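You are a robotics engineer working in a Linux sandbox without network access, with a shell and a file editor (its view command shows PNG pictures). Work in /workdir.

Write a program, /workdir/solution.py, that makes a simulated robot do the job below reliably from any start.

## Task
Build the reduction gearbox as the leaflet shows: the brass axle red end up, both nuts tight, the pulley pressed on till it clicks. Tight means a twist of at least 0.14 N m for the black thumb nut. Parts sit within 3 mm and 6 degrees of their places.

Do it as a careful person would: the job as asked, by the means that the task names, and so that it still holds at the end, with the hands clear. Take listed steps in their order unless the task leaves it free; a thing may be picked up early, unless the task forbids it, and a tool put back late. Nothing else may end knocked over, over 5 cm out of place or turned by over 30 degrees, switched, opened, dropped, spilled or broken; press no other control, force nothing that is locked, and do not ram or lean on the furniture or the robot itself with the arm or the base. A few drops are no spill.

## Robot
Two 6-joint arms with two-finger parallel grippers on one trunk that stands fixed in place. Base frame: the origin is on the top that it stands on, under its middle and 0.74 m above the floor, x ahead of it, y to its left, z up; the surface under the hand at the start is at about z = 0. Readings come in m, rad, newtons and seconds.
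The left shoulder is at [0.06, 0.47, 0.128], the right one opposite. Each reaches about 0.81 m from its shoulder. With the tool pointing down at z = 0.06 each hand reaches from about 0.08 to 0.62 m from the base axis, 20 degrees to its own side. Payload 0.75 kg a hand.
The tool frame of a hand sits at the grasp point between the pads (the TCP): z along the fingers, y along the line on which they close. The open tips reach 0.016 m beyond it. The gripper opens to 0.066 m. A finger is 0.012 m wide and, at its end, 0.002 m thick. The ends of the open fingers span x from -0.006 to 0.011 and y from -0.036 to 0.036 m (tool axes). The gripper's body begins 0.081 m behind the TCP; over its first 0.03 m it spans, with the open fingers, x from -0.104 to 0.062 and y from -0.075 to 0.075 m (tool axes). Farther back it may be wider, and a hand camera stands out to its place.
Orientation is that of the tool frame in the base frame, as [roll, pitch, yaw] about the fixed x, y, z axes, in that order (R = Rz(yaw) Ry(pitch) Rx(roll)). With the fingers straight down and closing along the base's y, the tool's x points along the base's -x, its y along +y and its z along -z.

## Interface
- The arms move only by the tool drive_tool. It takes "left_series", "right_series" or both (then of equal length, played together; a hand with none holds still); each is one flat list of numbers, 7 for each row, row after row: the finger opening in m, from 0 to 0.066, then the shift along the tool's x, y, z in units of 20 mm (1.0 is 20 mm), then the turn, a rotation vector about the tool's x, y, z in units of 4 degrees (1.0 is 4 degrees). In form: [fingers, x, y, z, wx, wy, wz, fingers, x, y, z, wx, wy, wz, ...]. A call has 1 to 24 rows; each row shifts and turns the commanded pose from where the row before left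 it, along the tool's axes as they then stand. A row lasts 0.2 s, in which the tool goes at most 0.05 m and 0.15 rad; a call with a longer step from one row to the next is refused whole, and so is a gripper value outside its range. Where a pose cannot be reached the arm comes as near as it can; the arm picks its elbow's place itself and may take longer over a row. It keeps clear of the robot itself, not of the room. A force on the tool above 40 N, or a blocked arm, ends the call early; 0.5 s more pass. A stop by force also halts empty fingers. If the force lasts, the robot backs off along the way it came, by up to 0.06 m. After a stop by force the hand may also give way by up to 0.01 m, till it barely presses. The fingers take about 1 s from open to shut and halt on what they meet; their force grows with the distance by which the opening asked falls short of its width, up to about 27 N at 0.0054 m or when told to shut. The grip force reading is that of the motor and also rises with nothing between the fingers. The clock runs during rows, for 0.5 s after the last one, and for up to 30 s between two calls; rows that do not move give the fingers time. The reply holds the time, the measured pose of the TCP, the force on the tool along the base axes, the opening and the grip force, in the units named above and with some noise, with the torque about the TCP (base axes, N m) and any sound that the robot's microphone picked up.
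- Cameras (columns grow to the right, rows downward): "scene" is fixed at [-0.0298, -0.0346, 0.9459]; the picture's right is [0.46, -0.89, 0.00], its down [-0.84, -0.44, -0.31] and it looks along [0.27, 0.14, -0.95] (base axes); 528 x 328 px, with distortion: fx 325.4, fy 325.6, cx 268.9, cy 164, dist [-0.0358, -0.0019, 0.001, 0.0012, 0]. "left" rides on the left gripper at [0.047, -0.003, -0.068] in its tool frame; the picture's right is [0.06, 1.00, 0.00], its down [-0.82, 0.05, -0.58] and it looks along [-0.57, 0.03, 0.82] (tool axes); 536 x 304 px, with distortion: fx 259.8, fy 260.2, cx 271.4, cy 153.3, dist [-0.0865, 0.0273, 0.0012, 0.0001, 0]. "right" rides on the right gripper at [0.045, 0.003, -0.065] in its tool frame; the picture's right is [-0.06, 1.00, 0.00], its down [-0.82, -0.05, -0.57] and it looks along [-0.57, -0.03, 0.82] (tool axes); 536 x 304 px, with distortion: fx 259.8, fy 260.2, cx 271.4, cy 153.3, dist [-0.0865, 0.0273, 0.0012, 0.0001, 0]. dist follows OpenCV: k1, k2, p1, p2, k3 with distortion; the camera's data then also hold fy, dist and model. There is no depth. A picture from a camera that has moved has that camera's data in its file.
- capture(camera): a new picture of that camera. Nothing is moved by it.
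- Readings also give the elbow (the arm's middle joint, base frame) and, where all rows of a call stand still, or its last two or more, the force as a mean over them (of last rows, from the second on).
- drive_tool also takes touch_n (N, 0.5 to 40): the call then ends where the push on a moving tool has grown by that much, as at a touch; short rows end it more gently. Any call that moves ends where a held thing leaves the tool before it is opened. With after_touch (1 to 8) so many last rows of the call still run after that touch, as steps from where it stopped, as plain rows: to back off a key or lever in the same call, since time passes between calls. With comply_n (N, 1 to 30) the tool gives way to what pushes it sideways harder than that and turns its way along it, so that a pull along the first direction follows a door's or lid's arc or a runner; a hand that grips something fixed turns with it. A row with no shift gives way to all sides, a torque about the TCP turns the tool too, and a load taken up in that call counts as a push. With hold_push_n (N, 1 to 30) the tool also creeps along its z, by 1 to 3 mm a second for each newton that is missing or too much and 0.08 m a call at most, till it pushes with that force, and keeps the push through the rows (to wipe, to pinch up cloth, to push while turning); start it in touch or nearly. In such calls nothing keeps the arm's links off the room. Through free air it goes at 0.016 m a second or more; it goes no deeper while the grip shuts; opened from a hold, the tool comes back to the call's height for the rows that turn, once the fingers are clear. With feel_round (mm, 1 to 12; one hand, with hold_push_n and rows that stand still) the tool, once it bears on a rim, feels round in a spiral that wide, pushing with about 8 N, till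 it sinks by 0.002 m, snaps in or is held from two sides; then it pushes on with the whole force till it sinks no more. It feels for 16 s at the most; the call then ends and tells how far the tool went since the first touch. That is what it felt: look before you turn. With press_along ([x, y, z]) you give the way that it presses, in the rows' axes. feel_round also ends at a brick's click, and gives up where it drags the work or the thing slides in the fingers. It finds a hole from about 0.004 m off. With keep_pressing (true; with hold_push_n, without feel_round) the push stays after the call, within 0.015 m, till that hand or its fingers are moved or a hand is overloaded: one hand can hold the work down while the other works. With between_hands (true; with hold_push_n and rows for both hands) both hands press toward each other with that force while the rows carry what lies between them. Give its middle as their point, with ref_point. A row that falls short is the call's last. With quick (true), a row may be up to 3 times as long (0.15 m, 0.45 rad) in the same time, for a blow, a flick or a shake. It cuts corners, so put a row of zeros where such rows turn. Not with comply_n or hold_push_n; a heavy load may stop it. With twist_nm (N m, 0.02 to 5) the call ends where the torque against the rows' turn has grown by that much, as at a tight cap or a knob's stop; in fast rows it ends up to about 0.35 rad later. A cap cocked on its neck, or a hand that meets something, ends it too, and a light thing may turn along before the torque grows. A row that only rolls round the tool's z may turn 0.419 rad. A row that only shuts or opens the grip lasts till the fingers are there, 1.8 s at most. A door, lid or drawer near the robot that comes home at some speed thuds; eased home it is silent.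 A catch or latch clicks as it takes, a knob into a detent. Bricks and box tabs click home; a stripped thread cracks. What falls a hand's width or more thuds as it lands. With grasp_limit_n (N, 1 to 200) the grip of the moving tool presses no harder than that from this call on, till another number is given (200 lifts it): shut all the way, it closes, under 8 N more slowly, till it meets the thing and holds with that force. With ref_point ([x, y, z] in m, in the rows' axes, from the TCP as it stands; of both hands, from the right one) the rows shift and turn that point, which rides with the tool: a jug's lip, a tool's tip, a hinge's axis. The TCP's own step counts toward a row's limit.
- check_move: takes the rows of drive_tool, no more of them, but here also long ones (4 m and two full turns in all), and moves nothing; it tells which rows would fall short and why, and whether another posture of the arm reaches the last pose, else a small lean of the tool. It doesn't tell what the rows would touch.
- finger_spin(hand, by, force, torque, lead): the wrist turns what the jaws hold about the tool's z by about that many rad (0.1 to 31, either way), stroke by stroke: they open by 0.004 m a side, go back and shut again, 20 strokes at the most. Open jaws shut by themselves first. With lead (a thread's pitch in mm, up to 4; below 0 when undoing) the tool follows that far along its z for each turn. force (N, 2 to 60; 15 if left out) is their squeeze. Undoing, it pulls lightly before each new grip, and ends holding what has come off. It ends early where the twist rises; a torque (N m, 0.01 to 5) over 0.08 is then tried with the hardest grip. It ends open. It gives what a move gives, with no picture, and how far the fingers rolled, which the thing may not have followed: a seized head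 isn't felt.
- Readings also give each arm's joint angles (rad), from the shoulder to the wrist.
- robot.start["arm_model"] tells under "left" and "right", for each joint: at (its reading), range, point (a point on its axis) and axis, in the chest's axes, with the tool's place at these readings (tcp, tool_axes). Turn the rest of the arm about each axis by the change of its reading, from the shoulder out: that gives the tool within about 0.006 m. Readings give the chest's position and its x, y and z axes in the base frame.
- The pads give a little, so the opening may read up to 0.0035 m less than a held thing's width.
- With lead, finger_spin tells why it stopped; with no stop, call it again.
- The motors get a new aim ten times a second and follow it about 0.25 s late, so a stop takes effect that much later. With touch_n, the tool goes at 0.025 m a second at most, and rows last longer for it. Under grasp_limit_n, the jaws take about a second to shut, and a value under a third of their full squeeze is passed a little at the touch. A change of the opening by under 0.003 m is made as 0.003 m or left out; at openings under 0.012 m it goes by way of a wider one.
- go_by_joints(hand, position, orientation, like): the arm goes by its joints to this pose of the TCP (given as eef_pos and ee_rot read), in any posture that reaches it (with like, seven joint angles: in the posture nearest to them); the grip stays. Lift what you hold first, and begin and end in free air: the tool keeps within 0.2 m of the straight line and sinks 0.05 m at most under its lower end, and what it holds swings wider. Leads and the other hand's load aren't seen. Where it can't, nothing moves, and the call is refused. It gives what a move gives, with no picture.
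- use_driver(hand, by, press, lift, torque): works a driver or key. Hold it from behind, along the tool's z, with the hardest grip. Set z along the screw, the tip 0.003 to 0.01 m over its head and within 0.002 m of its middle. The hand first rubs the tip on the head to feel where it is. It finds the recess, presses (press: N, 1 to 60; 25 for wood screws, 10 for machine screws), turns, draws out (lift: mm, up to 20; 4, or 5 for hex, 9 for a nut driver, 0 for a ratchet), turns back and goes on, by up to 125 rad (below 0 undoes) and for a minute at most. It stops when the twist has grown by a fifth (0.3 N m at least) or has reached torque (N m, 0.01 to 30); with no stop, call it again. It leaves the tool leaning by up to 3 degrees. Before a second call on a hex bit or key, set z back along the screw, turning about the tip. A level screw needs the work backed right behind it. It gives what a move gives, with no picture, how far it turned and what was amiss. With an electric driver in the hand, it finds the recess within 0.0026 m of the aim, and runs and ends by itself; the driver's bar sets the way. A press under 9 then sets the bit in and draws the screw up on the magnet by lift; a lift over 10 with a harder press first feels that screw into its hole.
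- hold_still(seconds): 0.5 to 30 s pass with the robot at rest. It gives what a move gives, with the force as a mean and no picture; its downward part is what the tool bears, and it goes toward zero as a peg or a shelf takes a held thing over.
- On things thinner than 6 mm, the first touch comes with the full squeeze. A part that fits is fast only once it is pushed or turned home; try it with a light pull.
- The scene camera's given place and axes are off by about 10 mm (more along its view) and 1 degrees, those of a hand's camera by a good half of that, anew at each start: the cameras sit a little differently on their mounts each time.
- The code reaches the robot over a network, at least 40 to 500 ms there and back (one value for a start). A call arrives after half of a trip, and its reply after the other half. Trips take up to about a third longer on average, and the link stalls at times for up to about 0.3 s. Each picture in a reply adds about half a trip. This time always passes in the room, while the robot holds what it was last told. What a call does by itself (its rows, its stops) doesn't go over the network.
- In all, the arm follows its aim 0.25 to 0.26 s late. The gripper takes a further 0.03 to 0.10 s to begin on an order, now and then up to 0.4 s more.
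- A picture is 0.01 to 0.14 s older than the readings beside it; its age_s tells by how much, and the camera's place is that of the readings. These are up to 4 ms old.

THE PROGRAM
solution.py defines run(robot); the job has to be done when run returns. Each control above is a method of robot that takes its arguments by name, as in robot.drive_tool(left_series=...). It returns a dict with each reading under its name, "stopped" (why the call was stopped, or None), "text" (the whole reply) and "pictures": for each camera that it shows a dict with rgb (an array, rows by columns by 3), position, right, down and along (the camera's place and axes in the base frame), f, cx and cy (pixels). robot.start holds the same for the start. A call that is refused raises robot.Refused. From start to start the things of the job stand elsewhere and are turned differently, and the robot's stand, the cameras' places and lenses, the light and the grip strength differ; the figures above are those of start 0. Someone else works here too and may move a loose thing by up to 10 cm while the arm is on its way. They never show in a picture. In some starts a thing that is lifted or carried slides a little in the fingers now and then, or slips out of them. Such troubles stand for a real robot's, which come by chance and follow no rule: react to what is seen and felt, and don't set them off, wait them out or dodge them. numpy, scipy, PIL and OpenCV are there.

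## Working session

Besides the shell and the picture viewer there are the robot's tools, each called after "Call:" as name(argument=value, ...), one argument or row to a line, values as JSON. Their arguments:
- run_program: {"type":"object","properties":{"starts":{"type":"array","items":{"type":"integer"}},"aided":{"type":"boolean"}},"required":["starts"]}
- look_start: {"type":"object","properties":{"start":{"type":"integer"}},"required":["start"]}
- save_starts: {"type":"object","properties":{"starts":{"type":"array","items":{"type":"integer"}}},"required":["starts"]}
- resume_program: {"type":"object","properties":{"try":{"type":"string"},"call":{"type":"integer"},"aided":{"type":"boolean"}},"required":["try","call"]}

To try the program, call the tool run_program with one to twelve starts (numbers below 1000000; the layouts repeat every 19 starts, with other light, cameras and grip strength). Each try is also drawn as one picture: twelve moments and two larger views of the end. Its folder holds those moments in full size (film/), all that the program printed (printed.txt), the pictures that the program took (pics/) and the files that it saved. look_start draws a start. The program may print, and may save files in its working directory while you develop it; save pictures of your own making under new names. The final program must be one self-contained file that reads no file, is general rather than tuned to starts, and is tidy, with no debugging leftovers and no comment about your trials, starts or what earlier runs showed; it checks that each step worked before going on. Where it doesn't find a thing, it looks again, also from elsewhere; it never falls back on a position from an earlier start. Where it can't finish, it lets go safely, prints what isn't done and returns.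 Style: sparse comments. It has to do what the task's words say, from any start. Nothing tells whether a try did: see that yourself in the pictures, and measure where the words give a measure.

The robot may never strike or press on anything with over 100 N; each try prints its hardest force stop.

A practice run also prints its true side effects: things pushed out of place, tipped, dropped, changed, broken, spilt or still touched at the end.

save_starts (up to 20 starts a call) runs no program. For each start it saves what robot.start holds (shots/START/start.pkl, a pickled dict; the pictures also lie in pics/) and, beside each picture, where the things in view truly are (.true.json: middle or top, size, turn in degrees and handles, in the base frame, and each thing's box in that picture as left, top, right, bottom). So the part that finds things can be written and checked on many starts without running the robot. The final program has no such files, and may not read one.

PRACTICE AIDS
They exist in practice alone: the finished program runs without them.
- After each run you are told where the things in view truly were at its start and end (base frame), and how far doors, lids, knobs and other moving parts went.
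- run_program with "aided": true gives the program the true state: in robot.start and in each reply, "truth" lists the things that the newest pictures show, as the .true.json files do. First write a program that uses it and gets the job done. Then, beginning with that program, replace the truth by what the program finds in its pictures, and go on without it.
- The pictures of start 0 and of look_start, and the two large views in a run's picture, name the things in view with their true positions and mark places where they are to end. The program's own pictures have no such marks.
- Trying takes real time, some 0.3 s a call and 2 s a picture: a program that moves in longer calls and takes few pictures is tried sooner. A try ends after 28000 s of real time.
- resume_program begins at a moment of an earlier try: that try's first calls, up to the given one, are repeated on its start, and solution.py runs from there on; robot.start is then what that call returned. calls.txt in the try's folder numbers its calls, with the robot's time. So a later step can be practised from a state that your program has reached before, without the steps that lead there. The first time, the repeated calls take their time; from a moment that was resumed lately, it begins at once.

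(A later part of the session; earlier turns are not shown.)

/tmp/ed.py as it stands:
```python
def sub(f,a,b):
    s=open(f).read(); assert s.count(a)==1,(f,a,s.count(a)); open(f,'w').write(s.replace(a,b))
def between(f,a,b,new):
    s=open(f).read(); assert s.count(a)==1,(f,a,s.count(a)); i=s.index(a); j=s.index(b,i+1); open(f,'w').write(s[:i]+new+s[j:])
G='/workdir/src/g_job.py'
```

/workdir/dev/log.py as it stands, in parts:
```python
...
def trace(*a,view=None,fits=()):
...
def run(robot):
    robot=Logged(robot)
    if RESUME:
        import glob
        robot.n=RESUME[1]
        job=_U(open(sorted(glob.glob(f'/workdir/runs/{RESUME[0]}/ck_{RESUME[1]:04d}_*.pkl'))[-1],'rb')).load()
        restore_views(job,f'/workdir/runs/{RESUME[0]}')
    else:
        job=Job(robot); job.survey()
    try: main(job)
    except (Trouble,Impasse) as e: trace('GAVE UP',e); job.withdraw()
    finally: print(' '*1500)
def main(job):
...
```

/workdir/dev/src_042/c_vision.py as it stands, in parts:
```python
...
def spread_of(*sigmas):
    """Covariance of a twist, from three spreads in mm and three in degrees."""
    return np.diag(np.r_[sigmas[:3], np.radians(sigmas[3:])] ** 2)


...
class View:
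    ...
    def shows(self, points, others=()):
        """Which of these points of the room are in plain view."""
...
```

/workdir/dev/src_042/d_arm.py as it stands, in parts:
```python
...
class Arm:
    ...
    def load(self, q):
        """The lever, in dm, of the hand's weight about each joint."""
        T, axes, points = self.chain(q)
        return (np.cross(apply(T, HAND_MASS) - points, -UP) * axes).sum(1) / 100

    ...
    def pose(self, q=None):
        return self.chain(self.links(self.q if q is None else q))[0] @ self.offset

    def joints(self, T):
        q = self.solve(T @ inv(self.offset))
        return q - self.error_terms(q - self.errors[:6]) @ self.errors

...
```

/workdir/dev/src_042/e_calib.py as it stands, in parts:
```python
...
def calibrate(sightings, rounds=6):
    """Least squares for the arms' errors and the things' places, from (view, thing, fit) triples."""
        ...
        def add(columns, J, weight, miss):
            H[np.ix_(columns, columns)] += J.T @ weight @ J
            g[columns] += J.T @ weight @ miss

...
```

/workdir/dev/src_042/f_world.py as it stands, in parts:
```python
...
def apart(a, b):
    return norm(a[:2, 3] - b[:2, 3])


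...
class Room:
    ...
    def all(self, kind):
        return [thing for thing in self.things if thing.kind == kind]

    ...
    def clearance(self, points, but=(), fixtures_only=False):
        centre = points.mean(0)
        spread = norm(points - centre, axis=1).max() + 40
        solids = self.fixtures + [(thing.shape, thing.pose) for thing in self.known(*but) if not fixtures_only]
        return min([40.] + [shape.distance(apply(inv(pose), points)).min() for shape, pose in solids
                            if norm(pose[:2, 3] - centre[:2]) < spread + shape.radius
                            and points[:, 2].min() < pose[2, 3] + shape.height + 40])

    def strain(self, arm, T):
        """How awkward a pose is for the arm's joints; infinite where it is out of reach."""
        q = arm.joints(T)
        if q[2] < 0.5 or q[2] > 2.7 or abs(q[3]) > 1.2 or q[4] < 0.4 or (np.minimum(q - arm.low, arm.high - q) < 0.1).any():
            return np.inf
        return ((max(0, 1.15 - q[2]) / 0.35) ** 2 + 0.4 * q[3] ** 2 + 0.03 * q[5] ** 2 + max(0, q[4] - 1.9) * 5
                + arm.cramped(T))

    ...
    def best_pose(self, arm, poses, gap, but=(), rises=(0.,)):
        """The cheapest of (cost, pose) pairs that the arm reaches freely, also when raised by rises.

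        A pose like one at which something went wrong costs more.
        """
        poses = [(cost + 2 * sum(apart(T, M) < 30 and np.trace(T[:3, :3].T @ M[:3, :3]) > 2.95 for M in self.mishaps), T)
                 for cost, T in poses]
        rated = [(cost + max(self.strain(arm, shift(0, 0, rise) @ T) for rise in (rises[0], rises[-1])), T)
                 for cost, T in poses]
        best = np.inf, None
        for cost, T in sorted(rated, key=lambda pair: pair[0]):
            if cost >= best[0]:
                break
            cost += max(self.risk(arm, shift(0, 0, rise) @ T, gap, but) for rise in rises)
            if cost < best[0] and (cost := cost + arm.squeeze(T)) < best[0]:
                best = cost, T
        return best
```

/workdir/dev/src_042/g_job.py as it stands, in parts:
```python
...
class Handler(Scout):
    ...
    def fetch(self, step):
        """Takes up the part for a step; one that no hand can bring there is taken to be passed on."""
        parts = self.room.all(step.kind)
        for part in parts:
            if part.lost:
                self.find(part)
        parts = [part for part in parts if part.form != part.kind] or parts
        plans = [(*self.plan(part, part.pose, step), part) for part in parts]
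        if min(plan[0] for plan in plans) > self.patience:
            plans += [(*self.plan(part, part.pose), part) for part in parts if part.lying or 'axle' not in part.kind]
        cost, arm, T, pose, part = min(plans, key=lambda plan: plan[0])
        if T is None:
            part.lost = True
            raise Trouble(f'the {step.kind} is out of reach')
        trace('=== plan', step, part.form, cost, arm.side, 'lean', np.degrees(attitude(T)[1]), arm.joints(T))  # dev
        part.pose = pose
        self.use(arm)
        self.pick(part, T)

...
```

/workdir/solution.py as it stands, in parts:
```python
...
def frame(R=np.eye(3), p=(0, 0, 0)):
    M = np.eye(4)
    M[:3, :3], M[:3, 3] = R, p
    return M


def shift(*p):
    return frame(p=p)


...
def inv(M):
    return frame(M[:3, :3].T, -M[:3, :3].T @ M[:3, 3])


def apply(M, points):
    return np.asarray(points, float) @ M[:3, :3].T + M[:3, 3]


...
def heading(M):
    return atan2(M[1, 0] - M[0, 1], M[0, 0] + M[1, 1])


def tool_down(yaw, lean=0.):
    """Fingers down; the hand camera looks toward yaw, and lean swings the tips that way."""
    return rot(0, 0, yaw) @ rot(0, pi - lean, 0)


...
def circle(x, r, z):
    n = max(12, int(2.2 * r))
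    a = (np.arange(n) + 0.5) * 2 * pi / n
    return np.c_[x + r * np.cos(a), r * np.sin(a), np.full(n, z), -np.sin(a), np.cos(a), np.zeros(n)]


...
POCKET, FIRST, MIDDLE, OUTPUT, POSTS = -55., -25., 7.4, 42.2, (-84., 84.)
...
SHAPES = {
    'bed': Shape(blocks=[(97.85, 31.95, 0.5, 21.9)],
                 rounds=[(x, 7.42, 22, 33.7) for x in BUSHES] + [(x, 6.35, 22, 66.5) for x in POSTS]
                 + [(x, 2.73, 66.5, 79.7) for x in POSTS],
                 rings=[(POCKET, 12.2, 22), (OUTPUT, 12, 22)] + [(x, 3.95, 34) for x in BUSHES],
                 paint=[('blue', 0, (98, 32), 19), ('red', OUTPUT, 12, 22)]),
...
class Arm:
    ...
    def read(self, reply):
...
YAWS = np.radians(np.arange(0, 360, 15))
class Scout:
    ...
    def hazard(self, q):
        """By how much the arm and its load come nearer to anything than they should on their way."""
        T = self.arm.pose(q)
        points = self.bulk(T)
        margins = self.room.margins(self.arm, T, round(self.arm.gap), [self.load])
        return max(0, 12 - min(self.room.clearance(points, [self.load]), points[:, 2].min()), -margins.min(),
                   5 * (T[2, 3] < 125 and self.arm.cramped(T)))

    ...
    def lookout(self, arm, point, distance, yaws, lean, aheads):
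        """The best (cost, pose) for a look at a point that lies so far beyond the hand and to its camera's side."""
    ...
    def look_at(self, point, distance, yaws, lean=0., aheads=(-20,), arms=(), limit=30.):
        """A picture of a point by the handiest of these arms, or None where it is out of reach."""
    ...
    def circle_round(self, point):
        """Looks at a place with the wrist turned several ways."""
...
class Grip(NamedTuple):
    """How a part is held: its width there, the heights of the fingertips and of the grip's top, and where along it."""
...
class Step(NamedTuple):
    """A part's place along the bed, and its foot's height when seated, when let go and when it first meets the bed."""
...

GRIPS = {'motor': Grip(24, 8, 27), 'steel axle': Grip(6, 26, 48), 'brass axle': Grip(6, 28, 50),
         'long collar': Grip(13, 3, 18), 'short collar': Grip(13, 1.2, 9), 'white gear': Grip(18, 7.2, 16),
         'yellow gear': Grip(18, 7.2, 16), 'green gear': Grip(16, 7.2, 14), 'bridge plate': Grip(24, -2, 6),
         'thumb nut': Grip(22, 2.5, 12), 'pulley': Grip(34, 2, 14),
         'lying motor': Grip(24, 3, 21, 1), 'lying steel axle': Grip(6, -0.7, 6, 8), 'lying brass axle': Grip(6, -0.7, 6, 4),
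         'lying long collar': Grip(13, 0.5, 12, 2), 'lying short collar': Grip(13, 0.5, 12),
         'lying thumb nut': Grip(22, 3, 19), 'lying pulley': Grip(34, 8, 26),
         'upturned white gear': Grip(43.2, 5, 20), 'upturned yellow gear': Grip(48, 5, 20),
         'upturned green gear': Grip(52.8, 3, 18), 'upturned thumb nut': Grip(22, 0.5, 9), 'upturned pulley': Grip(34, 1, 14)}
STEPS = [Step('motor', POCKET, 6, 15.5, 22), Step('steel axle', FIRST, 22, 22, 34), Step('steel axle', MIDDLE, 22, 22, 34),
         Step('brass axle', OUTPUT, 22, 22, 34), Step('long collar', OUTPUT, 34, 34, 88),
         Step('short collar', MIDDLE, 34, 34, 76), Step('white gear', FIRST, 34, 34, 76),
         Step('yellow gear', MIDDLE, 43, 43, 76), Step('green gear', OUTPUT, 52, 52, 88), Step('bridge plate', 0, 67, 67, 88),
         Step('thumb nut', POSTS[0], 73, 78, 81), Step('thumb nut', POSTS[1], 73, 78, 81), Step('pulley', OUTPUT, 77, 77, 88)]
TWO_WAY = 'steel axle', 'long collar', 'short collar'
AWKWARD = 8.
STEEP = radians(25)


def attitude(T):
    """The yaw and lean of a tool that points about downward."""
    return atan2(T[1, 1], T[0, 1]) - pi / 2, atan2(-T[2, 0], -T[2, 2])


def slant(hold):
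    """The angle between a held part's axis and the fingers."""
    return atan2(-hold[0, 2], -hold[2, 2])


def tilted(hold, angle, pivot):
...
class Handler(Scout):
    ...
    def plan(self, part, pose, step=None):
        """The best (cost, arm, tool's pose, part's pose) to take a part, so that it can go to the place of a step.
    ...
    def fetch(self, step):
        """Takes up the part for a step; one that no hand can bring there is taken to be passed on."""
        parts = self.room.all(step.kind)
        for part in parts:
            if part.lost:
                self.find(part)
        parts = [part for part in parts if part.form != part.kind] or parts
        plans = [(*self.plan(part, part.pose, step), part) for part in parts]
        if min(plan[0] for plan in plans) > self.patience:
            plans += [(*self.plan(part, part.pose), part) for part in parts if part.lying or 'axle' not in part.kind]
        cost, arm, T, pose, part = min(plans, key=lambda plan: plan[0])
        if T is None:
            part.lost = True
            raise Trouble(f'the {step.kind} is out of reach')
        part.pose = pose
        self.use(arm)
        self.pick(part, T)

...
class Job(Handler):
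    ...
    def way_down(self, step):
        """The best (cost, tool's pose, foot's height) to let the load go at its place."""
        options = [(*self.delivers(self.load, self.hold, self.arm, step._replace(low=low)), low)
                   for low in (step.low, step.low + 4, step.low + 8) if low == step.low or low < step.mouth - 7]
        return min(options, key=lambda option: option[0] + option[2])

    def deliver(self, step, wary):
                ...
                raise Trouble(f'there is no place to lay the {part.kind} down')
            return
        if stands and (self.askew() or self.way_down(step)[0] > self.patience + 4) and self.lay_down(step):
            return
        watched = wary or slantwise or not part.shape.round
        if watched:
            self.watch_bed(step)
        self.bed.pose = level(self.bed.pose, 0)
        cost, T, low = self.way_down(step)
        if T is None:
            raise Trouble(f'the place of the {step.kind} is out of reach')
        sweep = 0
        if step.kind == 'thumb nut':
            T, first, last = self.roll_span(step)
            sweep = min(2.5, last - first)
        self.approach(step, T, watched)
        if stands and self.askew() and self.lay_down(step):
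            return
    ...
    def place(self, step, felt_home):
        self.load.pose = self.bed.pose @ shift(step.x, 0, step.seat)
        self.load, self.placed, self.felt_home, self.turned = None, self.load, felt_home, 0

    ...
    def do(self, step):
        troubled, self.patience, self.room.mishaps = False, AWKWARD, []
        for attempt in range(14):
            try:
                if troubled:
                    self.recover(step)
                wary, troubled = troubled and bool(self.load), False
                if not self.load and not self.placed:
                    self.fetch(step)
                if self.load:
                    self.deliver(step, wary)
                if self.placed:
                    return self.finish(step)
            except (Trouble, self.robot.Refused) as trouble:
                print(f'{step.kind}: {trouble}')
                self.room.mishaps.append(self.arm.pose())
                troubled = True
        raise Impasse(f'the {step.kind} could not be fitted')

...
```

```bash
cd /workdir && ./build.sh final && (python -m pyflakes solution.py 2>&1 | head); grep -nE "trace|checkpoint|true_of|sounds|truth|open\(|pickle|# dev" solution.py; python - <<'E'
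import ast,re,collections
s=open('solution.py').read(); t=ast.parse(s)
names=collections.Counter(re.findall(r'[A-Za-z_]\w*',s))
defs=set()
for n in ast.walk(t):
    if isinstance(n,(ast.FunctionDef,ast.ClassDef)): defs.add(n.name)
    if isinstance(n,ast.Name) and isinstance(n.ctx,ast.Store): defs.add(n.id)
    if isinstance(n,ast.Attribute) and isinstance(n.ctx,ast.Store): defs.add(n.attr)
    if isinstance(n,ast.alias): defs.add(n.asname or n.name)
    if isinstance(n,ast.arg): defs.add(n.arg)
print('once',[d for d in defs if names[d]<2])
for f in ast.walk(t):
    if isinstance(f,ast.FunctionDef):
        st={n.id for n in ast.walk(f) if isinstance(n,ast.Name) and isinstance(n.ctx,ast.Store)}|{a.arg for a in f.args.args}
        ld={n.id for n in ast.walk(f) if isinstance(n,ast.Name) and isinstance(n.ctx,ast.Load)}
        u=st-ld-{'_','self'}
        if u: print(f.name,u)
print(max(map(len,s.split('\n'))), sum(len(l)>125 for l in s.split('\n')))
E
cat src/b_shapes.py src/e_calib.py
```

```text
2114 solution.py
python3.13: No module named pyflakes
1116:        poses = [(cost + 2 * sum(apart(T, M) < 30 and np.trace(T[:3, :3].T @ M[:3, :3]) > 2.95 for M in self.mishaps), T)
once ['run']
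edges {'eye'}
proposals {'score'}
fetch {'cost'}
deliver {'cost'}
do {'attempt'}
129 6


# ---------------------------------------------------------------- shapes

def circle(x, r, z):
    n = max(12, int(2.2 * r))
    a = (np.arange(n) + 0.5) * 2 * pi / n
    return np.c_[x + r * np.cos(a), r * np.sin(a), np.full(n, z), -np.sin(a), np.cos(a), np.zeros(n)]


def segment(a, b, step=4.):
    a, b = np.array(a, float), np.array(b, float)
    n = max(2, int(norm(b - a) / step))
    t = (np.arange(n)[:, None] + 0.5) / n
    return np.c_[a + t * (b - a), np.tile((b - a) / norm(b - a), (n, 1))]


def tooth_edges(count, z):
    pitch, edges = 2 * pi / count, []
    for side in (-1, 1):
        tip, root = (rot(0, 0, side * half * pitch) @ [0.6 * (count + out), 0, z]
                     for half, out in ((0.12, 2), (0.34, -2)))
        edges.append(np.r_[(tip + root) / 2, (tip - root) / norm(tip - root)])
    edges.append([0.6 * (count + 2) - 0.15, 0, z, 0, 1, 0])
    pairs = np.reshape(edges, (-1, 3))
    return np.vstack([(pairs @ rot(0, 0, -k * pitch)).reshape(-1, 6) for k in range(count)])


class Shape:
    """Upright solids along the x axis, with the origin in the middle of the foot.

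    rounds and cores: (x, radius, bottom, top), with and without clean edges; blocks: (half length,
    half width, bottom, top); rings: (x, radius, height); teeth: (count, bottom, top); paint:
    (colour, x, radius or half sizes, height).
    """

    def __init__(self, rounds=(), cores=(), blocks=(), rings=(), teeth=None, paint=()):
        self.rounds, self.blocks, self.rings, self.teeth, self.paint = rounds, blocks, rings, teeth, paint
        self.cores = [*cores] + ([(0, 0.6 * teeth[0] - 0.5, *teeth[1:])] if teeth else [])
        self.solids = [*rounds, *self.cores]
        self.height = max(solid[3] for solid in [*self.solids, *blocks])
        self.round = not blocks
        self.radius = max([solid[1] for solid in self.solids] + [block[0] for block in blocks])
        edges = [circle(*ring) for ring in rings] + [circle(x, r, z) for x, r, *ends in rounds for z in ends]
        for length, width, *ends in blocks:
            for side, z in itertools.product((-1, 1), ends):
                edges += [segment((5 - length, side * width, z), (length - 5, side * width, z), 6),
                          segment((side * length, 5 - width, z), (side * length, width - 5, z))]
        self.fixed = np.vstack(edges + [np.zeros((0, 6))])
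        self.lumps = [np.vstack([circle(x, r, z)[:, :3] for z in ends]) for x, r, *ends in self.solids]
        self.lumps += [grid(np.linspace(-length, length, 17), [-width, width], ends) for length, width, *ends in blocks]
        self.points, self.rest = np.vstack([*self.lumps, np.zeros(3)]), np.eye(4)
        if teeth:
            self.fine = tooth_edges(teeth[0], teeth[2])
            self.blurred = np.vstack([circle(0, 0.6 * teeth[0] + 0.3, z) for z in teeth[1:]])

    def carrying(self, part, x, z):
        """This shape with another one standing on it."""
        def moved(rows, across):
            return [(row[0] + across, row[1], *(height + z for height in row[2:])) for row in rows]

        cores = moved(part.cores, x)
        if part.teeth:
            cores.append((x, 0.6 * part.teeth[0] + 1.5, z + part.teeth[1], z + part.teeth[2]))
        return Shape([*self.rounds, *moved(part.rounds, x)], self.cores + cores, [*self.blocks, *moved(part.blocks, 0)],
                     [*self.rings, *moved(part.rings, x)], paint=self.paint[:1])

    def edges(self, eye, fine=True):
        """Rows of point and direction, for the edges that can be seen from eye."""
        edges = [self.fixed]
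        if self.teeth:
            edges.append(self.fine if fine and norm(eye) < TEETH_RANGE else self.blurred)
        for x, r, bottom, top in self.rounds:
            bearing = atan2(eye[1], eye[0] - x)
            half = acos(min(1, r / max(hypot(eye[0] - x, eye[1]), 1e-6)))
            if half > 0.5 and top - bottom > 4:
                for a in (bearing - half, bearing + half):
                    foot = x + r * cos(a), r * sin(a)
                    edges.append(segment((*foot, bottom + 1), (*foot, top - 1), 2.5))
        edges = np.vstack(edges)
        return edges[~self.hides(edges[:, :3], eye)]

    def hides(self, points, eye, slack=0.3):
        way = eye - points
        way[abs(way) < 1e-9] = 1e-9
        hidden = np.zeros(len(points), bool)
        for x, r, bottom, top in self.solids:
            out = points[:, :2] - [x, 0]
            a, b = (way[:, :2] ** 2).sum(1), (out * way[:, :2]).sum(1)
            root = np.sqrt(np.maximum(b * b - a * ((out ** 2).sum(1) - (r - slack) ** 2), 0))
            levels = (np.array([[bottom + slack], [top - slack]]) - points[:, 2]) / way[:, 2]
            hidden |= (np.maximum((-b - root) / a, levels.min(0)).clip(0)
                       < np.minimum((root - b) / a, levels.max(0)).clip(None, 1))
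        for length, width, bottom, top in self.blocks:
            low = (np.array([-length, -width, bottom]) + slack - points) / way
            high = (np.array([length, width, top]) - slack - points) / way
            hidden |= np.minimum(low, high).max(1).clip(0) < np.maximum(low, high).min(1).clip(None, 1)
        return hidden

    def distance(self, points):
        x, y, z = points.T
        sides = [(np.hypot(x - at, y) - r, bottom, top) for at, r, bottom, top in self.solids]
        sides += [(np.maximum(abs(x) - length, abs(y) - width), bottom, top)
                  for length, width, bottom, top in self.blocks]
        return np.min([np.maximum(side, np.maximum(bottom - z, z - top)) for side, bottom, top in sides], 0)


class Tipped:
    """A round part that lies on its side with its top toward +x; rest is its upright frame."""
    round, teeth = False, None

    def __init__(self, upright, paint):
        self.upright, self.paint = upright, paint
        self.rest = frame(rot(0, pi / 2, 0), (-upright.height / 2, 0, upright.radius))
        self.radius, self.height = max(upright.radius, upright.height / 2), 2 * upright.radius
        self.lumps = [apply(self.rest, lump) for lump in upright.lumps]
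        self.points = apply(self.rest, upright.points)

    def edges(self, eye):
        edges = self.upright.edges(apply(inv(self.rest), eye), fine=False)
        return np.c_[apply(self.rest, edges[:, :3]), edges[:, 3:] @ self.rest[:3, :3].T]

    def hides(self, points, eye, slack=0.3):
        return self.upright.hides(apply(inv(self.rest), points), apply(inv(self.rest), eye), slack)

    def distance(self, points):
        return self.upright.distance(apply(inv(self.rest), points))


TEETH_RANGE = 260.
POCKET, FIRST, MIDDLE, OUTPUT, POSTS = -55., -25., 7.4, 42.2, (-84., 84.)
BUSHES = FIRST, MIDDLE, OUTPUT
SLOTS = {-38.: 'steel axle', 0.: 'steel axle', 38.: 'brass axle'}
SHAPES = {
    'bed': Shape(blocks=[(97.85, 31.95, 0.5, 21.9)],
                 rounds=[(x, 7.42, 22, 33.7) for x in BUSHES] + [(x, 6.35, 22, 66.5) for x in POSTS]
                 + [(x, 2.73, 66.5, 79.7) for x in POSTS],
                 rings=[(POCKET, 12.2, 22), (OUTPUT, 12, 22)] + [(x, 3.95, 34) for x in BUSHES],
                 paint=[('blue', 0, (98, 32), 19), ('red', OUTPUT, 12, 22)]),
    'bridge plate': Shape(blocks=[(95.9, 11.9, 0, 6)],
                          rings=[(x, 3.4, 6) for x in BUSHES + POSTS] + [(OUTPUT, 9, 6)],
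                          paint=[('pale', 0, (96, 12), 6), ('red', OUTPUT, 9, 6)]),
    'rack': Shape(blocks=[(56, 13, 0, 3.8)], rounds=[(x, 7.9, 3.8, 17.5) for x in SLOTS],
                  rings=[(x, 3, 4.8) for x in (-19, 19)],
                  paint=[('dark', 0, (56, 13), 4), ('red', 38, 3.5, 65)]),
    'motor': Shape(rounds=[(0, 11.65, 1, 27.8)], teeth=(14, 28, 36.2), paint=[('brass', 0, 9, 35)]),
    'steel axle': Shape(rounds=[(0, 2.87, 1, 52.85)], rings=[(0, 1.96, 54.1)]),
    'brass axle': Shape(rounds=[(0, 2.87, 1, 64.85)], rings=[(0, 1.96, 66.1)]),
    'long collar': Shape(rounds=[(0, 6.42, 0.3, 17.7)], rings=[(0, 3.15, 17.45)], paint=[('black', 0, 7.5, 9)]),
    'short collar': Shape(rounds=[(0, 6.38, 0.4, 8.65)], rings=[(0, 3.15, 8.4)], paint=[('orange', 0, 7, 5)]),
    'white gear': Shape(teeth=(36, 0, 6), cores=[(0, 8.5, 6, 16)], rings=[(0, 3.17, 16)],
                        paint=[('pale', 0, 21, 6), ('dark', 0, 5, 14)]),
    'yellow gear': Shape(teeth=(40, 0, 6), cores=[(0, 8.5, 6, 16)], rings=[(0, 3.17, 16)],
                         paint=[('yellow', 0, 24, 5)]),
    'green gear': Shape(teeth=(44, 0, 6), rounds=[(0, 8, 6, 14)], rings=[(0, 3.17, 14)],
                        paint=[('green', 0, 26.5, 5)]),
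    'thumb nut': Shape(rounds=[(0, 10.85, 3, 11.9)], rings=[(0, 3, 11.9)], paint=[('black', 0, 11.5, 6)]),
    'pulley': Shape(rounds=[(0, 17, 0.7, 14)], paint=[('red', 0, 17.5, 8)]),
    'upturned white gear': Shape(teeth=(36, 10, 16), cores=[(0, 8.5, 0, 10)], rings=[(0, 3.17, 16)],
                                 paint=[('pale', 0, 21, 16), ('dark', 0, 4, 16)]),
    'upturned yellow gear': Shape(teeth=(40, 10, 16), cores=[(0, 8.5, 0, 10)], rings=[(0, 3.17, 16)],
                                  paint=[('yellow', 0, 24, 14)]),
    'upturned green gear': Shape(teeth=(44, 8, 14), cores=[(0, 8, 0, 8)], rings=[(0, 3.17, 14)],
                                 paint=[('green', 0, 26.5, 12)]),
    'upturned thumb nut': Shape(rounds=[(0, 10.85, 0.1, 9), (0, 7.9, 9, 11.9)]),
    'upturned pulley': Shape(rounds=[(0, 17, 0.7, 14)], rings=[(0, 3, 14)]),
}
SHAPES.update({'lying ' + kind: Tipped(SHAPES[kind], paint) for kind, paint in {
    'motor': [('odd', -4, (14, 11), 14), ('brass', 14, 6, 14)],
    'steel axle': [('odd', 0, (27, 3.5), 3)],
    'brass axle': [('odd', 0, (33, 3.5), 3), ('red', 28, 4, 3)],
    'long collar': [('black', 0, (9, 6.5), 7)],
    'short collar': [('orange', 0, (5, 6.5), 7)],
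    'thumb nut': [('black', 0, (6, 11), 11)],
    'pulley': [('red', 0, (8, 17), 17)]}.items()})
# What tells an underside: a colour, a radius where it is and one where it is not.
UNDERSIDES = {'thumb nut': ('brass', 5.7, 9.7), 'pulley': ('black', 1.2, 9)}


class Thing:
    """Something on the table. Its form is its kind, with a word in front where it does not stand upright."""

    def __init__(self, kind, pose):
        self.kind = self.form = kind
        self.pose = self.home = pose
        self.shape, self.lost = SHAPES[kind], False

    def shaped(self, form):
        return self.shape if form == self.form else SHAPES[form]

    def become(self, form, pose):
        self.shape, self.form, self.pose, self.lost = self.shaped(form), form, pose, False

    @property
    def lying(self):
        return self.form.startswith('lying')

    @property
    def upturned(self):
        return self.form.startswith('upturned')

    def covers(self, pose):
        """Whether the middle of pose lies within this thing's outline, on the same level."""
        return self.shape.distance(apply(inv(self.pose) @ pose, [[0, 0, 3.5]]))[0] < 3


# ---------------------------------------------------------------- calibration

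def calibrate(sightings, rounds=6):
    """Least squares for the arms' errors and the things' places, from (view, thing, fit) triples."""
    views, things = (list(dict.fromkeys(s[k] for s in sightings)) for k in (0, 1))
    arms = list(dict.fromkeys(view.arm for view in views))
    index, total, n = {}, 0, len(ERROR_PRIOR)
    for items, size in ((arms, n + 6), (views, 6), (things, 3)):
        for item in items:
            index[item], total = np.arange(total, total + size), total + size
    wobbles = {view: np.zeros(6) for view in views}
    floor = spread_of(0.2, 0.2, 0.4, 0.5, 0.5, 0.1)
    for turn in range(rounds):
        H, g = np.eye(total) * 1e-6, np.zeros(total)

        def add(columns, J, weight, miss):
            H[np.ix_(columns, columns)] += J.T @ weight @ J
            g[columns] += J.T @ weight @ miss

        for arm in arms:
            add(index[arm][:n], np.eye(n), np.diag(ERROR_PRIOR ** -2), arm.errors)
            add(index[arm][n:], np.eye(6), np.linalg.inv(OFFSET_PRIOR), untwist(arm.offset))
        for view in views:
            weight, miss = np.linalg.inv(view.arm.wobble(view.q)), wobbles[view]
            add(index[view], np.eye(6), weight / (1 + miss @ weight @ miss / 30), miss)
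        for view, thing, fit in sightings:
            arm = view.arm
            tool = arm.pose(view.q)
            camera = twist(wobbles[view]) @ tool @ arm.mount
            pose, weight = thing.pose, np.linalg.solve(np.eye(6) + fit.information @ floor, fit.information)
            if thing.shape.round:
                pose = frame(rot(0, 0, heading(camera @ fit.relative)), pose[:3, 3])
                weight = weight - np.outer(weight[5], weight[5]) / (weight[5, 5] + 1e-6)
            miss = untwist(inv(camera @ fit.relative) @ pose) - fit.pull
            by_camera = np.hstack([arm.jacobian(arm.links(view.q), np.zeros(3)) @ arm.error_terms(view.q),
                                   adjoint(tool), np.eye(6)])
            by_thing = adjoint(inv(pose) @ thing.pose)[:, [0, 1, 5]]
            tolerance = 20 * 10 ** max(0, 3 - turn)
            add(np.r_[index[arm], index[view], index[thing]], np.hstack([-adjoint(inv(pose)) @ by_camera, by_thing]),
                weight / (1 + miss @ weight @ miss / tolerance), miss)
        step = -np.linalg.solve(H, g)
        for arm in arms:
            arm.errors = arm.errors + step[index[arm][:n]]
            arm.offset = arm.offset @ twist(step[index[arm][n:]])
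        for view in views:
            wobbles[view] += step[index[view]]
        for thing in things:
            x, y, yaw = step[index[thing]]
            thing.pose = thing.pose @ flat(x, y, 0 if thing.shape.round else yaw)
    return wobbles
```

```bash
cd /workdir && ls dev | tr '\n' ' '; head -30 dev/t_nut.py; ls dev/x_*; python - <<'E'
import pickle,numpy as np
f=open('/workdir/runs/043_start52/log.pkl','rb'); L=[]
try:
    while True: L.append(pickle.load(f))
except EOFError: pass
for n in (624,625,626,627,634,635,636):
    name,k,r,dt=L[n]
    print(n,name,{a:b for a,b in k.items() if 'series' not in a}, r.get('left_moment'), r.get('left_joint angles')[-1], r.get('left_grip_force'), (r.get('stopped') or '')[:60])
print(L[635][2]['text'])
E
```

```text
aims.py base0.py bed0.py bed1.py cal.pkl calls.py ed.py edges.pkl env.py err.py fing.py fing2.py kin0.py log.py lying.pkl mont.py parts0.py rd.py refine.py replay.py sheet.py src_025 src_026 src_028 src_031 src_041 src_042 stat.py stiff.py t_drop.py t_edges.py t_form.py t_gleam.py t_hunt.py t_ly.py t_nut.py t_reach.py t_rel.py t_route.py t_stair.py t_survey.py t_teeth.py tb.sh trk.py v0.py vs.py x_fine.py x_flip.py x_nb.py x_push.py x_reach.py import sys; exec(open('/workdir/dev/env.py').read())
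run=sys.argv[1]; L=load(run+'/'); a,b=int(sys.argv[2]),int(sys.argv[3])
off=int(sys.argv[4]) if len(sys.argv)>4 else 0
for i in range(a-off,min(b+1-off,len(L))):
    name,k,r,dt=L[i]
    if name=='capture':
        t=[t for t in r.get('truth') or [] if t['name']=='gearbox bed']
        n=[(np.round(np.array(u['centre'])*1000,1),u['yaw']) for u in r.get('truth') or [] if u['name']=='black thumb nut' and u['centre'][2]>0.05]
        print(i+off,'bed',[(np.round(np.array(u['centre'][:2])*1000,1),u['yaw']) for u in t],'nuts',n)
    elif 'twist_nm' in k:
        s=[x for x in k if x.endswith('series')][0][:-7]
        print(i+off,'   twist',k['twist_nm'],len(k[s+'_series'])//7,'rows of',round(k[s+'_series'][6]*0.0698,3),r['stopped'] and r['stopped'][:20],r[s+'_moment'],r[s+'_joint angles'][6],r[s+'_finger_gap'])
dev/x_fine.py
dev/x_flip.py
dev/x_nb.py
dev/x_push.py
dev/x_reach.py
624 drive_tool {} [0.04, -0.01, -0.01] 2.889 0.0 
625 drive_tool {'grasp_limit_n': 200} [-0.06, 0.06, 0.03] 2.889 33.2 
626 drive_tool {'twist_nm': 0.215} [-0.06, -0.06, -0.04] 2.583 32.9 stopped in row 14 (left hand): the torque grew by the amount
627 drive_tool {} [-0.01, 0.0, -0.01] 2.583 0.2 
634 drive_tool {'grasp_limit_n': 200} [0.06, 0.1, 0.03] 2.883 33.2 
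635 drive_tool {'twist_nm': 0.215} [-0.01, 0.11, -0.08] 2.552 32.7 stopped in row 14 (left hand): the torque grew by the amount
636 drive_tool {} [0.09, 0.01, 0.01] 2.552 33.2 
clock: 1045.9
left_eef_pos: [0.2139, 0.1113, 0.0947]
left_ee_rot: [3.115, -0.035, -1.716]
left_wrist_force: [-0.7, 0.1, -0.1]
left_moment: [-0.01, 0.11, -0.08]
left_finger_gap: 0.0205
left_grip_force: 32.7
left_joint angles: [1.145, 0.176, 0.0, 1.801, 0.045, 1.148, 2.552]
left_elbow: [0.1059, 0.3689, 0.4127]
right_eef_pos: [0.2642, -0.4683, 0.2177]
right_ee_rot: [3.136, -0.022, 3.141]
right_wrist_force: [0.4, 0.6, -0.5]
right_moment: [-0.01, 0.02, -0.03]
right_finger_gap: 0.066
right_grip_force: 0.1
right_joint angles: [0.002, -0.497, 0.0, 2.079, 0.005, 1.587, 0.002]
right_elbow: [-0.0311, -0.47, 0.42]
left joints allow a turn about the tool's z of: [5.585, -0.349]
chest position: [-0.0001, -0.0, 0.1279]
chest axes: [[1.0, 0.0, 0.0], [0.0, 1.0, 0.0], [0.0, 0.0, 1.0]]
stopped in row 14 (left hand): the torque grew by the amount asked; the commanded pose is now the measured one
```

```bash
cd /workdir && for s in 40 43 45 46; do d=runs/041_start$s; n=$(grep -E "stroke [0-9.-]+ True 2" $d/printed.txt | head -1 | tr -d '[' | cut -d']' -f1); echo == $s $n; python dev/t_nut.py $d $((n-26)) $((n+10)) | sed 's/bed.*nuts/nuts/' | cut -c1-150 | uniq; done
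```

```text
== 40 687
== 43 660
== 45 581
== 46 643Traceback (most recent call last):
  File "/workdir/dev/t_nut.py", line 2, in <module>
    run=sys.argv[1]; L=load(run+'/'); a,b=int(sys.argv[2]),int(sys.argv[3])
                       ~~~~^^^^^^^^^
  File "/workdir/dev/rd.py", line 3, in load
    f=glob.glob(f'/workdir/runs/{run}*/**/log.pkl' if not run.endswith('/') else f'/workdir/runs/{run}log.pkl',recursive=True)[0] if not str(run).endswith('.pkl') else run
      ~~~~~~~~~~~~~~~~~~~~~~~~~~~~~~~~~~~~~~~~~~~~~~~~~~~~~~~~~~~~~~~~~~~~~~~~~~~~~~~~~~~~~~~~~~~~~~~~~~~~~~~~~~~~~~~~~~~~~~~~^^^
IndexError: list index out of range
Traceback (most recent call last):
  File "/workdir/dev/t_nut.py", line 2, in <module>
    run=sys.argv[1]; L=load(run+'/'); a,b=int(sys.argv[2]),int(sys.argv[3])
                       ~~~~^^^^^^^^^
  File "/workdir/dev/rd.py", line 3, in load
    f=glob.glob(f'/workdir/runs/{run}*/**/log.pkl' if not run.endswith('/') else f'/workdir/runs/{run}log.pkl',recursive=True)[0] if not str(run).endswith('.pkl') else run
      ~~~~~~~~~~~~~~~~~~~~~~~~~~~~~~~~~~~~~~~~~~~~~~~~~~~~~~~~~~~~~~~~~~~~~~~~~~~~~~~~~~~~~~~~~~~~~~~~~~~~~~~~~~~~~~~~~~~~~~~~^^^
IndexError: list index out of range
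Traceback (most recent call last):
  File "/workdir/dev/t_nut.py", line 2, in <module>
    run=sys.argv[1]; L=load(run+'/'); a,b=int(sys.argv[2]),int(sys.argv[3])
                       ~~~~^^^^^^^^^
  File "/workdir/dev/rd.py", line 3, in load
    f=glob.glob(f'/workdir/runs/{run}*/**/log.pkl' if not run.endswith('/') else f'/workdir/runs/{run}log.pkl',recursive=True)[0] if not str(run).endswith('.pkl') else run
      ~~~~~~~~~~~~~~~~~~~~~~~~~~~~~~~~~~~~~~~~~~~~~~~~~~~~~~~~~~~~~~~~~~~~~~~~~~~~~~~~~~~~~~~~~~~~~~~~~~~~~~~~~~~~~~~~~~~~~~~~^^^
IndexError: list index out of range
Traceback (most recent call last):
  File "/workdir/dev/t_nut.py", line 2, in <module>
    run=sys.argv[1]; L=load(run+'/'); a,b=int(sys.argv[2]),int(sys.argv[3])
                       ~~~~^^^^^^^^^
  File "/workdir/dev/rd.py", line 3, in load
    f=glob.glob(f'/workdir/runs/{run}*/**/log.pkl' if not run.endswith('/') else f'/workdir/runs/{run}log.pkl',recursive=True)[0] if not str(run).endswith('.pkl') else run
      ~~~~~~~~~~~~~~~~~~~~~~~~~~~~~~~~~~~~~~~~~~~~~~~~~~~~~~~~~~~~~~~~~~~~~~~~~~~~~~~~~~~~~~~~~~~~~~~~~~~~~~~~~~~~~~~~~~~~~~~~^^^
IndexError: list index out of range
```

```bash
cd /workdir && for s in 40 43 45 46; do d=041_start$s; n=$(grep -E "stroke [0-9.-]+ True 2" runs/$d/printed.txt | head -1 | tr -d '[' | cut -d']' -f1); echo == $s $n; python dev/t_nut.py $d $((n-26)) $((n+10)) 2>&1 | sed 's/bed.*nuts/nuts/' | cut -c1-130 | tail -9; done
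```

```text
== 40 687
668    twist 0.1 24 rows of 0.07 stopped in row 2 (le [0.04, 0.02, -0.24] 2.866 0.0206
673 nuts [(array([271.,  72.,  79.]), -111.0)]
675 nuts [(array([271.,  72.,  79.]), -111.0)]
678    twist 0.2 14 rows of 0.025 stopped in row 4 (le [0.09, 0.07, -0.02] 2.822 0.0206
683 nuts [(array([271.,  72.,  79.]), -111.0)]
685 nuts [(array([271.,  72.,  79.]), -111.0)]
687    twist 0.2 14 rows of 0.025 stopped in row 5 (le [0.09, 0.15, -0.04] 2.805 0.0205
694 nuts [(array([271.,  72.,  79.]), -111.0)]
697 nuts [(array([271.,  72.,  79.]), -111.0)]
== 43 660
640    twist 0.1 24 rows of 0.07 None [-0.01, -0.03, 0.05] -0.456 0.0205
641    twist 0.1 24 rows of 0.07 stopped in row 18 (l [-0.1, -0.11, -0.25] -1.609 0.0205
646 nuts [(array([284.,  82.,  79.]), -31.0)]
649 nuts [(array([284.,  82.,  79.]), -31.0)]
651    twist 0.215 14 rows of 0.025 stopped in row 7 (le [0.08, -0.14, 0.06] 2.745 0.0207
656 nuts [(array([284.,  82.,  79.]), -39.0)]
658 nuts [(array([284.,  82.,  79.]), -39.0)]
660    twist 0.215 14 rows of 0.025 stopped in row 3 (le [0.17, -0.13, -0.13] 2.864 0.0205
668 nuts [(array([284.,  83.,  79.]), -39.0)]
== 45 581
560    twist 0.1 24 rows of 0.07 None [0.02, -0.12, 0.07] -0.463 0.0205
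561    twist 0.1 24 rows of 0.07 stopped in row 18 (l [0.02, 0.14, -0.23] -1.628 0.0205
566 nuts [(array([296., 114.,  79.]), 15.0)]
568 nuts [(array([296., 114.,  79.]), 15.0)]
570    twist 0.215 14 rows of 0.025 stopped in row 4 (le [-0.09, -0.02, -0.06] 2.798 0.0209
575 nuts [(array([296., 114.,  79.]), 12.0)]
577 nuts [(array([296., 114.,  79.]), 12.0)]
581    twist 0.215 14 rows of 0.025 stopped in row 5 (le [-0.08, 0.15, -0.08] 2.789 0.0209
589 nuts [(array([296., 114.,  79.]), 6.0)]
== 46 643
621    twist 0.1 24 rows of 0.07 stopped in row 2 (le [-0.06, -0.1, -0.2] 2.869 0.0204
626 nuts [(array([460., 414.,  79.]), 127.0)]
630 nuts [(array([460., 414.,  79.]), 127.0)]
633    twist 0.2 14 rows of 0.025 stopped in row 3 (le [-0.11, -0.06, -0.2] 2.869 0.0204
638 nuts [(array([460., 414.,  79.]), 126.0)]
640 nuts [(array([460., 414.,  79.]), 126.0)]
643    twist 0.2 14 rows of 0.025 stopped in row 3 (le [-0.05, -0.1, -0.24] 2.854 0.0204
651 nuts [(array([460., 414.,  79.]), 126.0)]
653 nuts [(array([460., 414.,  79.]), 126.0)]
```

```bash
cd /workdir && python - <<'E'
exec(open('dev/ed.py').read())
C='/workdir/src/e_calib.py'
sub(C,"def calibrate(sightings, rounds=6):","def calibrate(sightings):")
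sub(C,"for turn in range(rounds):","for turn in range(6):")
sub(C,"    return wobbles\n","")
sub(G,"        cost, arm, T, pose, part = min(plans, key=lambda plan: plan[0])","        _, arm, T, pose, part = min(plans, key=lambda plan: plan[0])")
sub(G,"trace('=== plan', step, part.form, cost,","trace('=== plan', step, part.form, _,")
sub(G,"        cost, T, low = self.way_down(step)\n        trace('=== deliver', cost,","        _, T, low = self.way_down(step)\n        trace('=== deliver', _,")
sub(G,"        for attempt in range(14):","        for _ in range(14):")
sub('/workdir/dev/log.py',"print(' '*1500)","print('='*1500)")
E
./build.sh final; awk 'length>120{print FILENAME": "FNR": "length": "$0}' solution.py
```

```text
2113 solution.py
solution.py: 596: 124:             shown = self.shows(line, others) & self.shows(line + 3 * across, others) & self.shows(line - 3 * across, others)
solution.py: 613: 121:         rings = [apply(inv(self.camera) @ pose, circle(0, radius, SHAPES[kind].height)[None, :, :3]) for radius in radii]
solution.py: 852: 122:         return frame(tool_down(yaw, radians(lean)), (*self.shoulder[:2] + [radius * cos(yaw), radius * sin(yaw)], height))
solution.py: 998: 121:             if apart(thing.pose, pose) < tolerance and (thing.shape.round or abs(heading(inv(pose) @ thing.pose)) < 0.3):
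solution.py: 1055: 124:         """The bridge's rest, the leaflet behind it, the next kit on the right and the wall on the left keep their order."""
solution.py: 1087: 124:         if q[2] < 0.5 or q[2] > 2.7 or abs(q[3]) > 1.2 or q[4] < 0.4 or (np.minimum(q - arm.low, arm.high - q) < 0.1).any():
solution.py: 1100: 121:                          self.clearance(np.linspace(joints[2], joints[3], 12), but, True) - 36, self.wall - joints[2, 1],
solution.py: 1115: 121:         poses = [(cost + 2 * sum(apart(T, M) < 30 and np.trace(T[:3, :3].T @ M[:3, :3]) > 2.95 for M in self.mishaps), T)
solution.py: 1230: 122:         cost, T, arm = min(((*self.lookout(arm, point, distance, yaws, lean, aheads), arm) for arm in arms or [self.arm]),
solution.py: 1272: 127:             target = min(self.bed, bridge, key=lambda thing: norm(thing.pose[:3, 3] - arm.shoulder) - 60 * (thing is self.bed))
solution.py: 1330: 126:         """Looks for a thing round the place where it was last seen, then all over the table, and then again less strictly."""
solution.py: 1375: 123:         """Takes close looks at a place from several sides; the thing is there if two of them agree and are good enough."""
solution.py: 1378: 121:             view = self.look_at(place[:3, 3], 110 + thing.shape.radius / 2, YAWS[::2] + heading(place) + turn, arms=arms)
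solution.py: 1413: 125:          'lying motor': Grip(24, 3, 21, 1), 'lying steel axle': Grip(6, -0.7, 6, 8), 'lying brass axle': Grip(6, -0.7, 6, 4),
solution.py: 1417: 126:          'upturned green gear': Grip(52.8, 3, 18), 'upturned thumb nut': Grip(22, 0.5, 9), 'upturned pulley': Grip(34, 1, 14)}
solution.py: 1418: 123: STEPS = [Step('motor', POCKET, 6, 15.5, 22), Step('steel axle', FIRST, 22, 22, 34), Step('steel axle', MIDDLE, 22, 22, 34),
solution.py: 1421: 126:          Step('yellow gear', MIDDLE, 43, 43, 76), Step('green gear', OUTPUT, 52, 52, 88), Step('bridge plate', 0, 67, 67, 88),
solution.py: 1422: 126:          Step('thumb nut', POSTS[0], 73, 78, 81), Step('thumb nut', POSTS[1], 73, 78, 81), Step('pulley', OUTPUT, 77, 77, 88)]
solution.py: 1740: 121:         return min(poses, key=lambda pose: self.hazard(self.arm.joints(pose)) + max(6, self.room.strain(self.arm, pose)))
solution.py: 2018: 129:             seat, spread = bed.pose @ shift(step.x, 0, step.seat), spread_of(0.5, 0.5, 1.5, 1, 1, 5 if part.shape.round else 0.3)
```

```bash
cd /workdir && python - <<'E'
exec(open('dev/ed.py').read())
V,A,F=('/workdir/src/'+n for n in ('c_vision.py','d_arm.py','f_world.py'))
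sub(V,"shown = self.shows(line, others) & self.shows(line + 3 * across, others) & self.shows(line - 3 * across, others)","shown = np.all([self.shows(line + side * across, others) for side in (-3, 0, 3)], 0)")
sub(V,"""        rings = [apply(inv(self.camera) @ pose, circle(0, radius, SHAPES[kind].height)[None, :, :3]) for radius in radii]
""","""        rings = [apply(inv(self.camera) @ pose, circle(0, r, SHAPES[kind].height)[None, :, :3]) for r in radii]
""")
sub(A,"""        return frame(tool_down(yaw, radians(lean)), (*self.shoulder[:2] + [radius * cos(yaw), radius * sin(yaw)], height))
""","""        place = self.shoulder[:2] + [radius * cos(yaw), radius * sin(yaw)]
        return frame(tool_down(yaw, radians(lean)), (*place, height))
""")
sub(F,"""            if apart(thing.pose, pose) < tolerance and (thing.shape.round or abs(heading(inv(pose) @ thing.pose)) < 0.3):
""","""            aligned = thing.shape.round or abs(heading(inv(pose) @ thing.pose)) < 0.3
            if aligned and apart(thing.pose, pose) < tolerance:
""")
sub(F,'''"""The bridge's rest, the leaflet behind it, the next kit on the right and the wall on the left keep their order."""''','''"""Places the bridge's rest, and from it the leaflet, the next kit on the right and the wall on the left."""''')
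sub(F,"""        if q[2] < 0.5 or q[2] > 2.7 or abs(q[3]) > 1.2 or q[4] < 0.4 or (np.minimum(q - arm.low, arm.high - q) < 0.1).any():
""","""        if not 0.5 <= q[2] <= 2.7 or abs(q[3]) > 1.2 or q[4] < 0.4 or np.minimum(q - arm.low, arm.high - q).min() < 0.1:
""")
sub(F,"""                         self.clearance(np.linspace(joints[2], joints[3], 12), but, True) - 36, self.wall - joints[2, 1],
""","""                         self.clearance(np.linspace(joints[2], joints[3], 12), but, True) - 36,
                         self.wall - joints[2, 1],
""")
sub(F,"""        poses = [(cost + 2 * sum(apart(T, M) < 30 and np.trace(T[:3, :3].T @ M[:3, :3]) > 2.95 for M in self.mishaps), T)
                 for cost, T in poses]
""","""        def repeats(T):
            return sum(apart(T, M) < 30 and np.trace(T[:3, :3].T @ M[:3, :3]) > 2.95 for M in self.mishaps)

""")
sub(F,"""        rated = [(cost + max(self.strain(arm, shift(0, 0, rise) @ T) for rise in (rises[0], rises[-1])), T)
""","""        rated = [(cost + 2 * repeats(T) + max(self.strain(arm, shift(0, 0, z) @ T) for z in (rises[0], rises[-1])), T)
""")
sub(G,"""        cost, T, arm = min(((*self.lookout(arm, point, distance, yaws, lean, aheads), arm) for arm in arms or [self.arm]),
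                           key=lambda option: option[0] + 2 * (option[2] is not self.arm))
""","""        options = [(*self.lookout(arm, point, distance, yaws, lean, aheads), arm) for arm in arms or [self.arm]]
        cost, T, arm = min(options, key=lambda option: option[0] + 2 * (option[2] is not self.arm))
""")
sub(G,"""            target = min(self.bed, bridge, key=lambda thing: norm(thing.pose[:3, 3] - arm.shoulder) - 60 * (thing is self.bed))
            sightings += self.circle_round(target.pose[:3, 3])
""","""            to_bed, to_bridge = (norm(thing.pose[:3, 3] - arm.shoulder) for thing in (self.bed, bridge))
            sightings += self.circle_round((self.bed if to_bed < to_bridge + 60 else bridge).pose[:3, 3])
""")
sub(G,'''"""Looks for a thing round the place where it was last seen, then all over the table, and then again less strictly."""''','''"""Looks for a thing where it was last seen, then all over the table, and then again less strictly."""''')
sub(G,'''"""Takes close looks at a place from several sides; the thing is there if two of them agree and are good enough."""''','''"""Looks closely at a place from several sides; the thing is there if two good looks agree."""''')
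sub(G,"""            view = self.look_at(place[:3, 3], 110 + thing.shape.radius / 2, YAWS[::2] + heading(place) + turn, arms=arms)
""","""            yaws = YAWS[::2] + heading(place) + turn
            view = self.look_at(place[:3, 3], 110 + thing.shape.radius / 2, yaws, arms=arms)
""")
between(G,"GRIPS = {'motor'","TWO_WAY =",'''GRIPS = {
    'motor': Grip(24, 8, 27), 'steel axle': Grip(6, 26, 48), 'brass axle': Grip(6, 28, 50),
    'long collar': Grip(13, 3, 18), 'short collar': Grip(13, 1.2, 9),
    'white gear': Grip(18, 7.2, 16), 'yellow gear': Grip(18, 7.2, 16), 'green gear': Grip(16, 7.2, 14),
    'bridge plate': Grip(24, -2, 6), 'thumb nut': Grip(22, 2.5, 12), 'pulley': Grip(34, 2, 14),
    'lying motor': Grip(24, 3, 21, 1),
    'lying steel axle': Grip(6, -0.7, 6, 8), 'lying brass axle': Grip(6, -0.7, 6, 4),
    'lying long collar': Grip(13, 0.5, 12, 2), 'lying short collar': Grip(13, 0.5, 12),
    'lying thumb nut': Grip(22, 3, 19), 'lying pulley': Grip(34, 8, 26),
    'upturned white gear': Grip(43.2, 5, 20), 'upturned yellow gear': Grip(48, 5, 20),
    'upturned green gear': Grip(52.8, 3, 18),
    'upturned thumb nut': Grip(22, 0.5, 9), 'upturned pulley': Grip(34, 1, 14),
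}
STEPS = [
    Step('motor', POCKET, 6, 15.5, 22),
    Step('steel axle', FIRST, 22, 22, 34),
    Step('steel axle', MIDDLE, 22, 22, 34),
    Step('brass axle', OUTPUT, 22, 22, 34),
    Step('long collar', OUTPUT, 34, 34, 88),
    Step('short collar', MIDDLE, 34, 34, 76),
    Step('white gear', FIRST, 34, 34, 76),
    Step('yellow gear', MIDDLE, 43, 43, 76),
    Step('green gear', OUTPUT, 52, 52, 88),
    Step('bridge plate', 0, 67, 67, 88),
    Step('thumb nut', POSTS[0], 73, 78, 81),
    Step('thumb nut', POSTS[1], 73, 78, 81),
    Step('pulley', OUTPUT, 77, 77, 88),
]
''')
sub(G,"""        return min(poses, key=lambda pose: self.hazard(self.arm.joints(pose)) + max(6, self.room.strain(self.arm, pose)))
""","""        return min(poses, key=lambda P: self.hazard(self.arm.joints(P)) + max(6, self.room.strain(self.arm, P)))
""")
sub(G,"""            seat, spread = bed.pose @ shift(step.x, 0, step.seat), spread_of(0.5, 0.5, 1.5, 1, 1, 5 if part.shape.round else 0.3)
""","""            seat = bed.pose @ shift(step.x, 0, step.seat)
            spread = spread_of(0.5, 0.5, 1.5, 1, 1, 5 if part.shape.round else 0.3)
""")
E
./build.sh final; awk 'length>120{print FILENAME": "FNR": "length": "$0}' solution.py; ./build.sh; rm -rf dev/src_044; cp -r src dev/src_044
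```

```text
2133 solution.py
2238 solution.py
```

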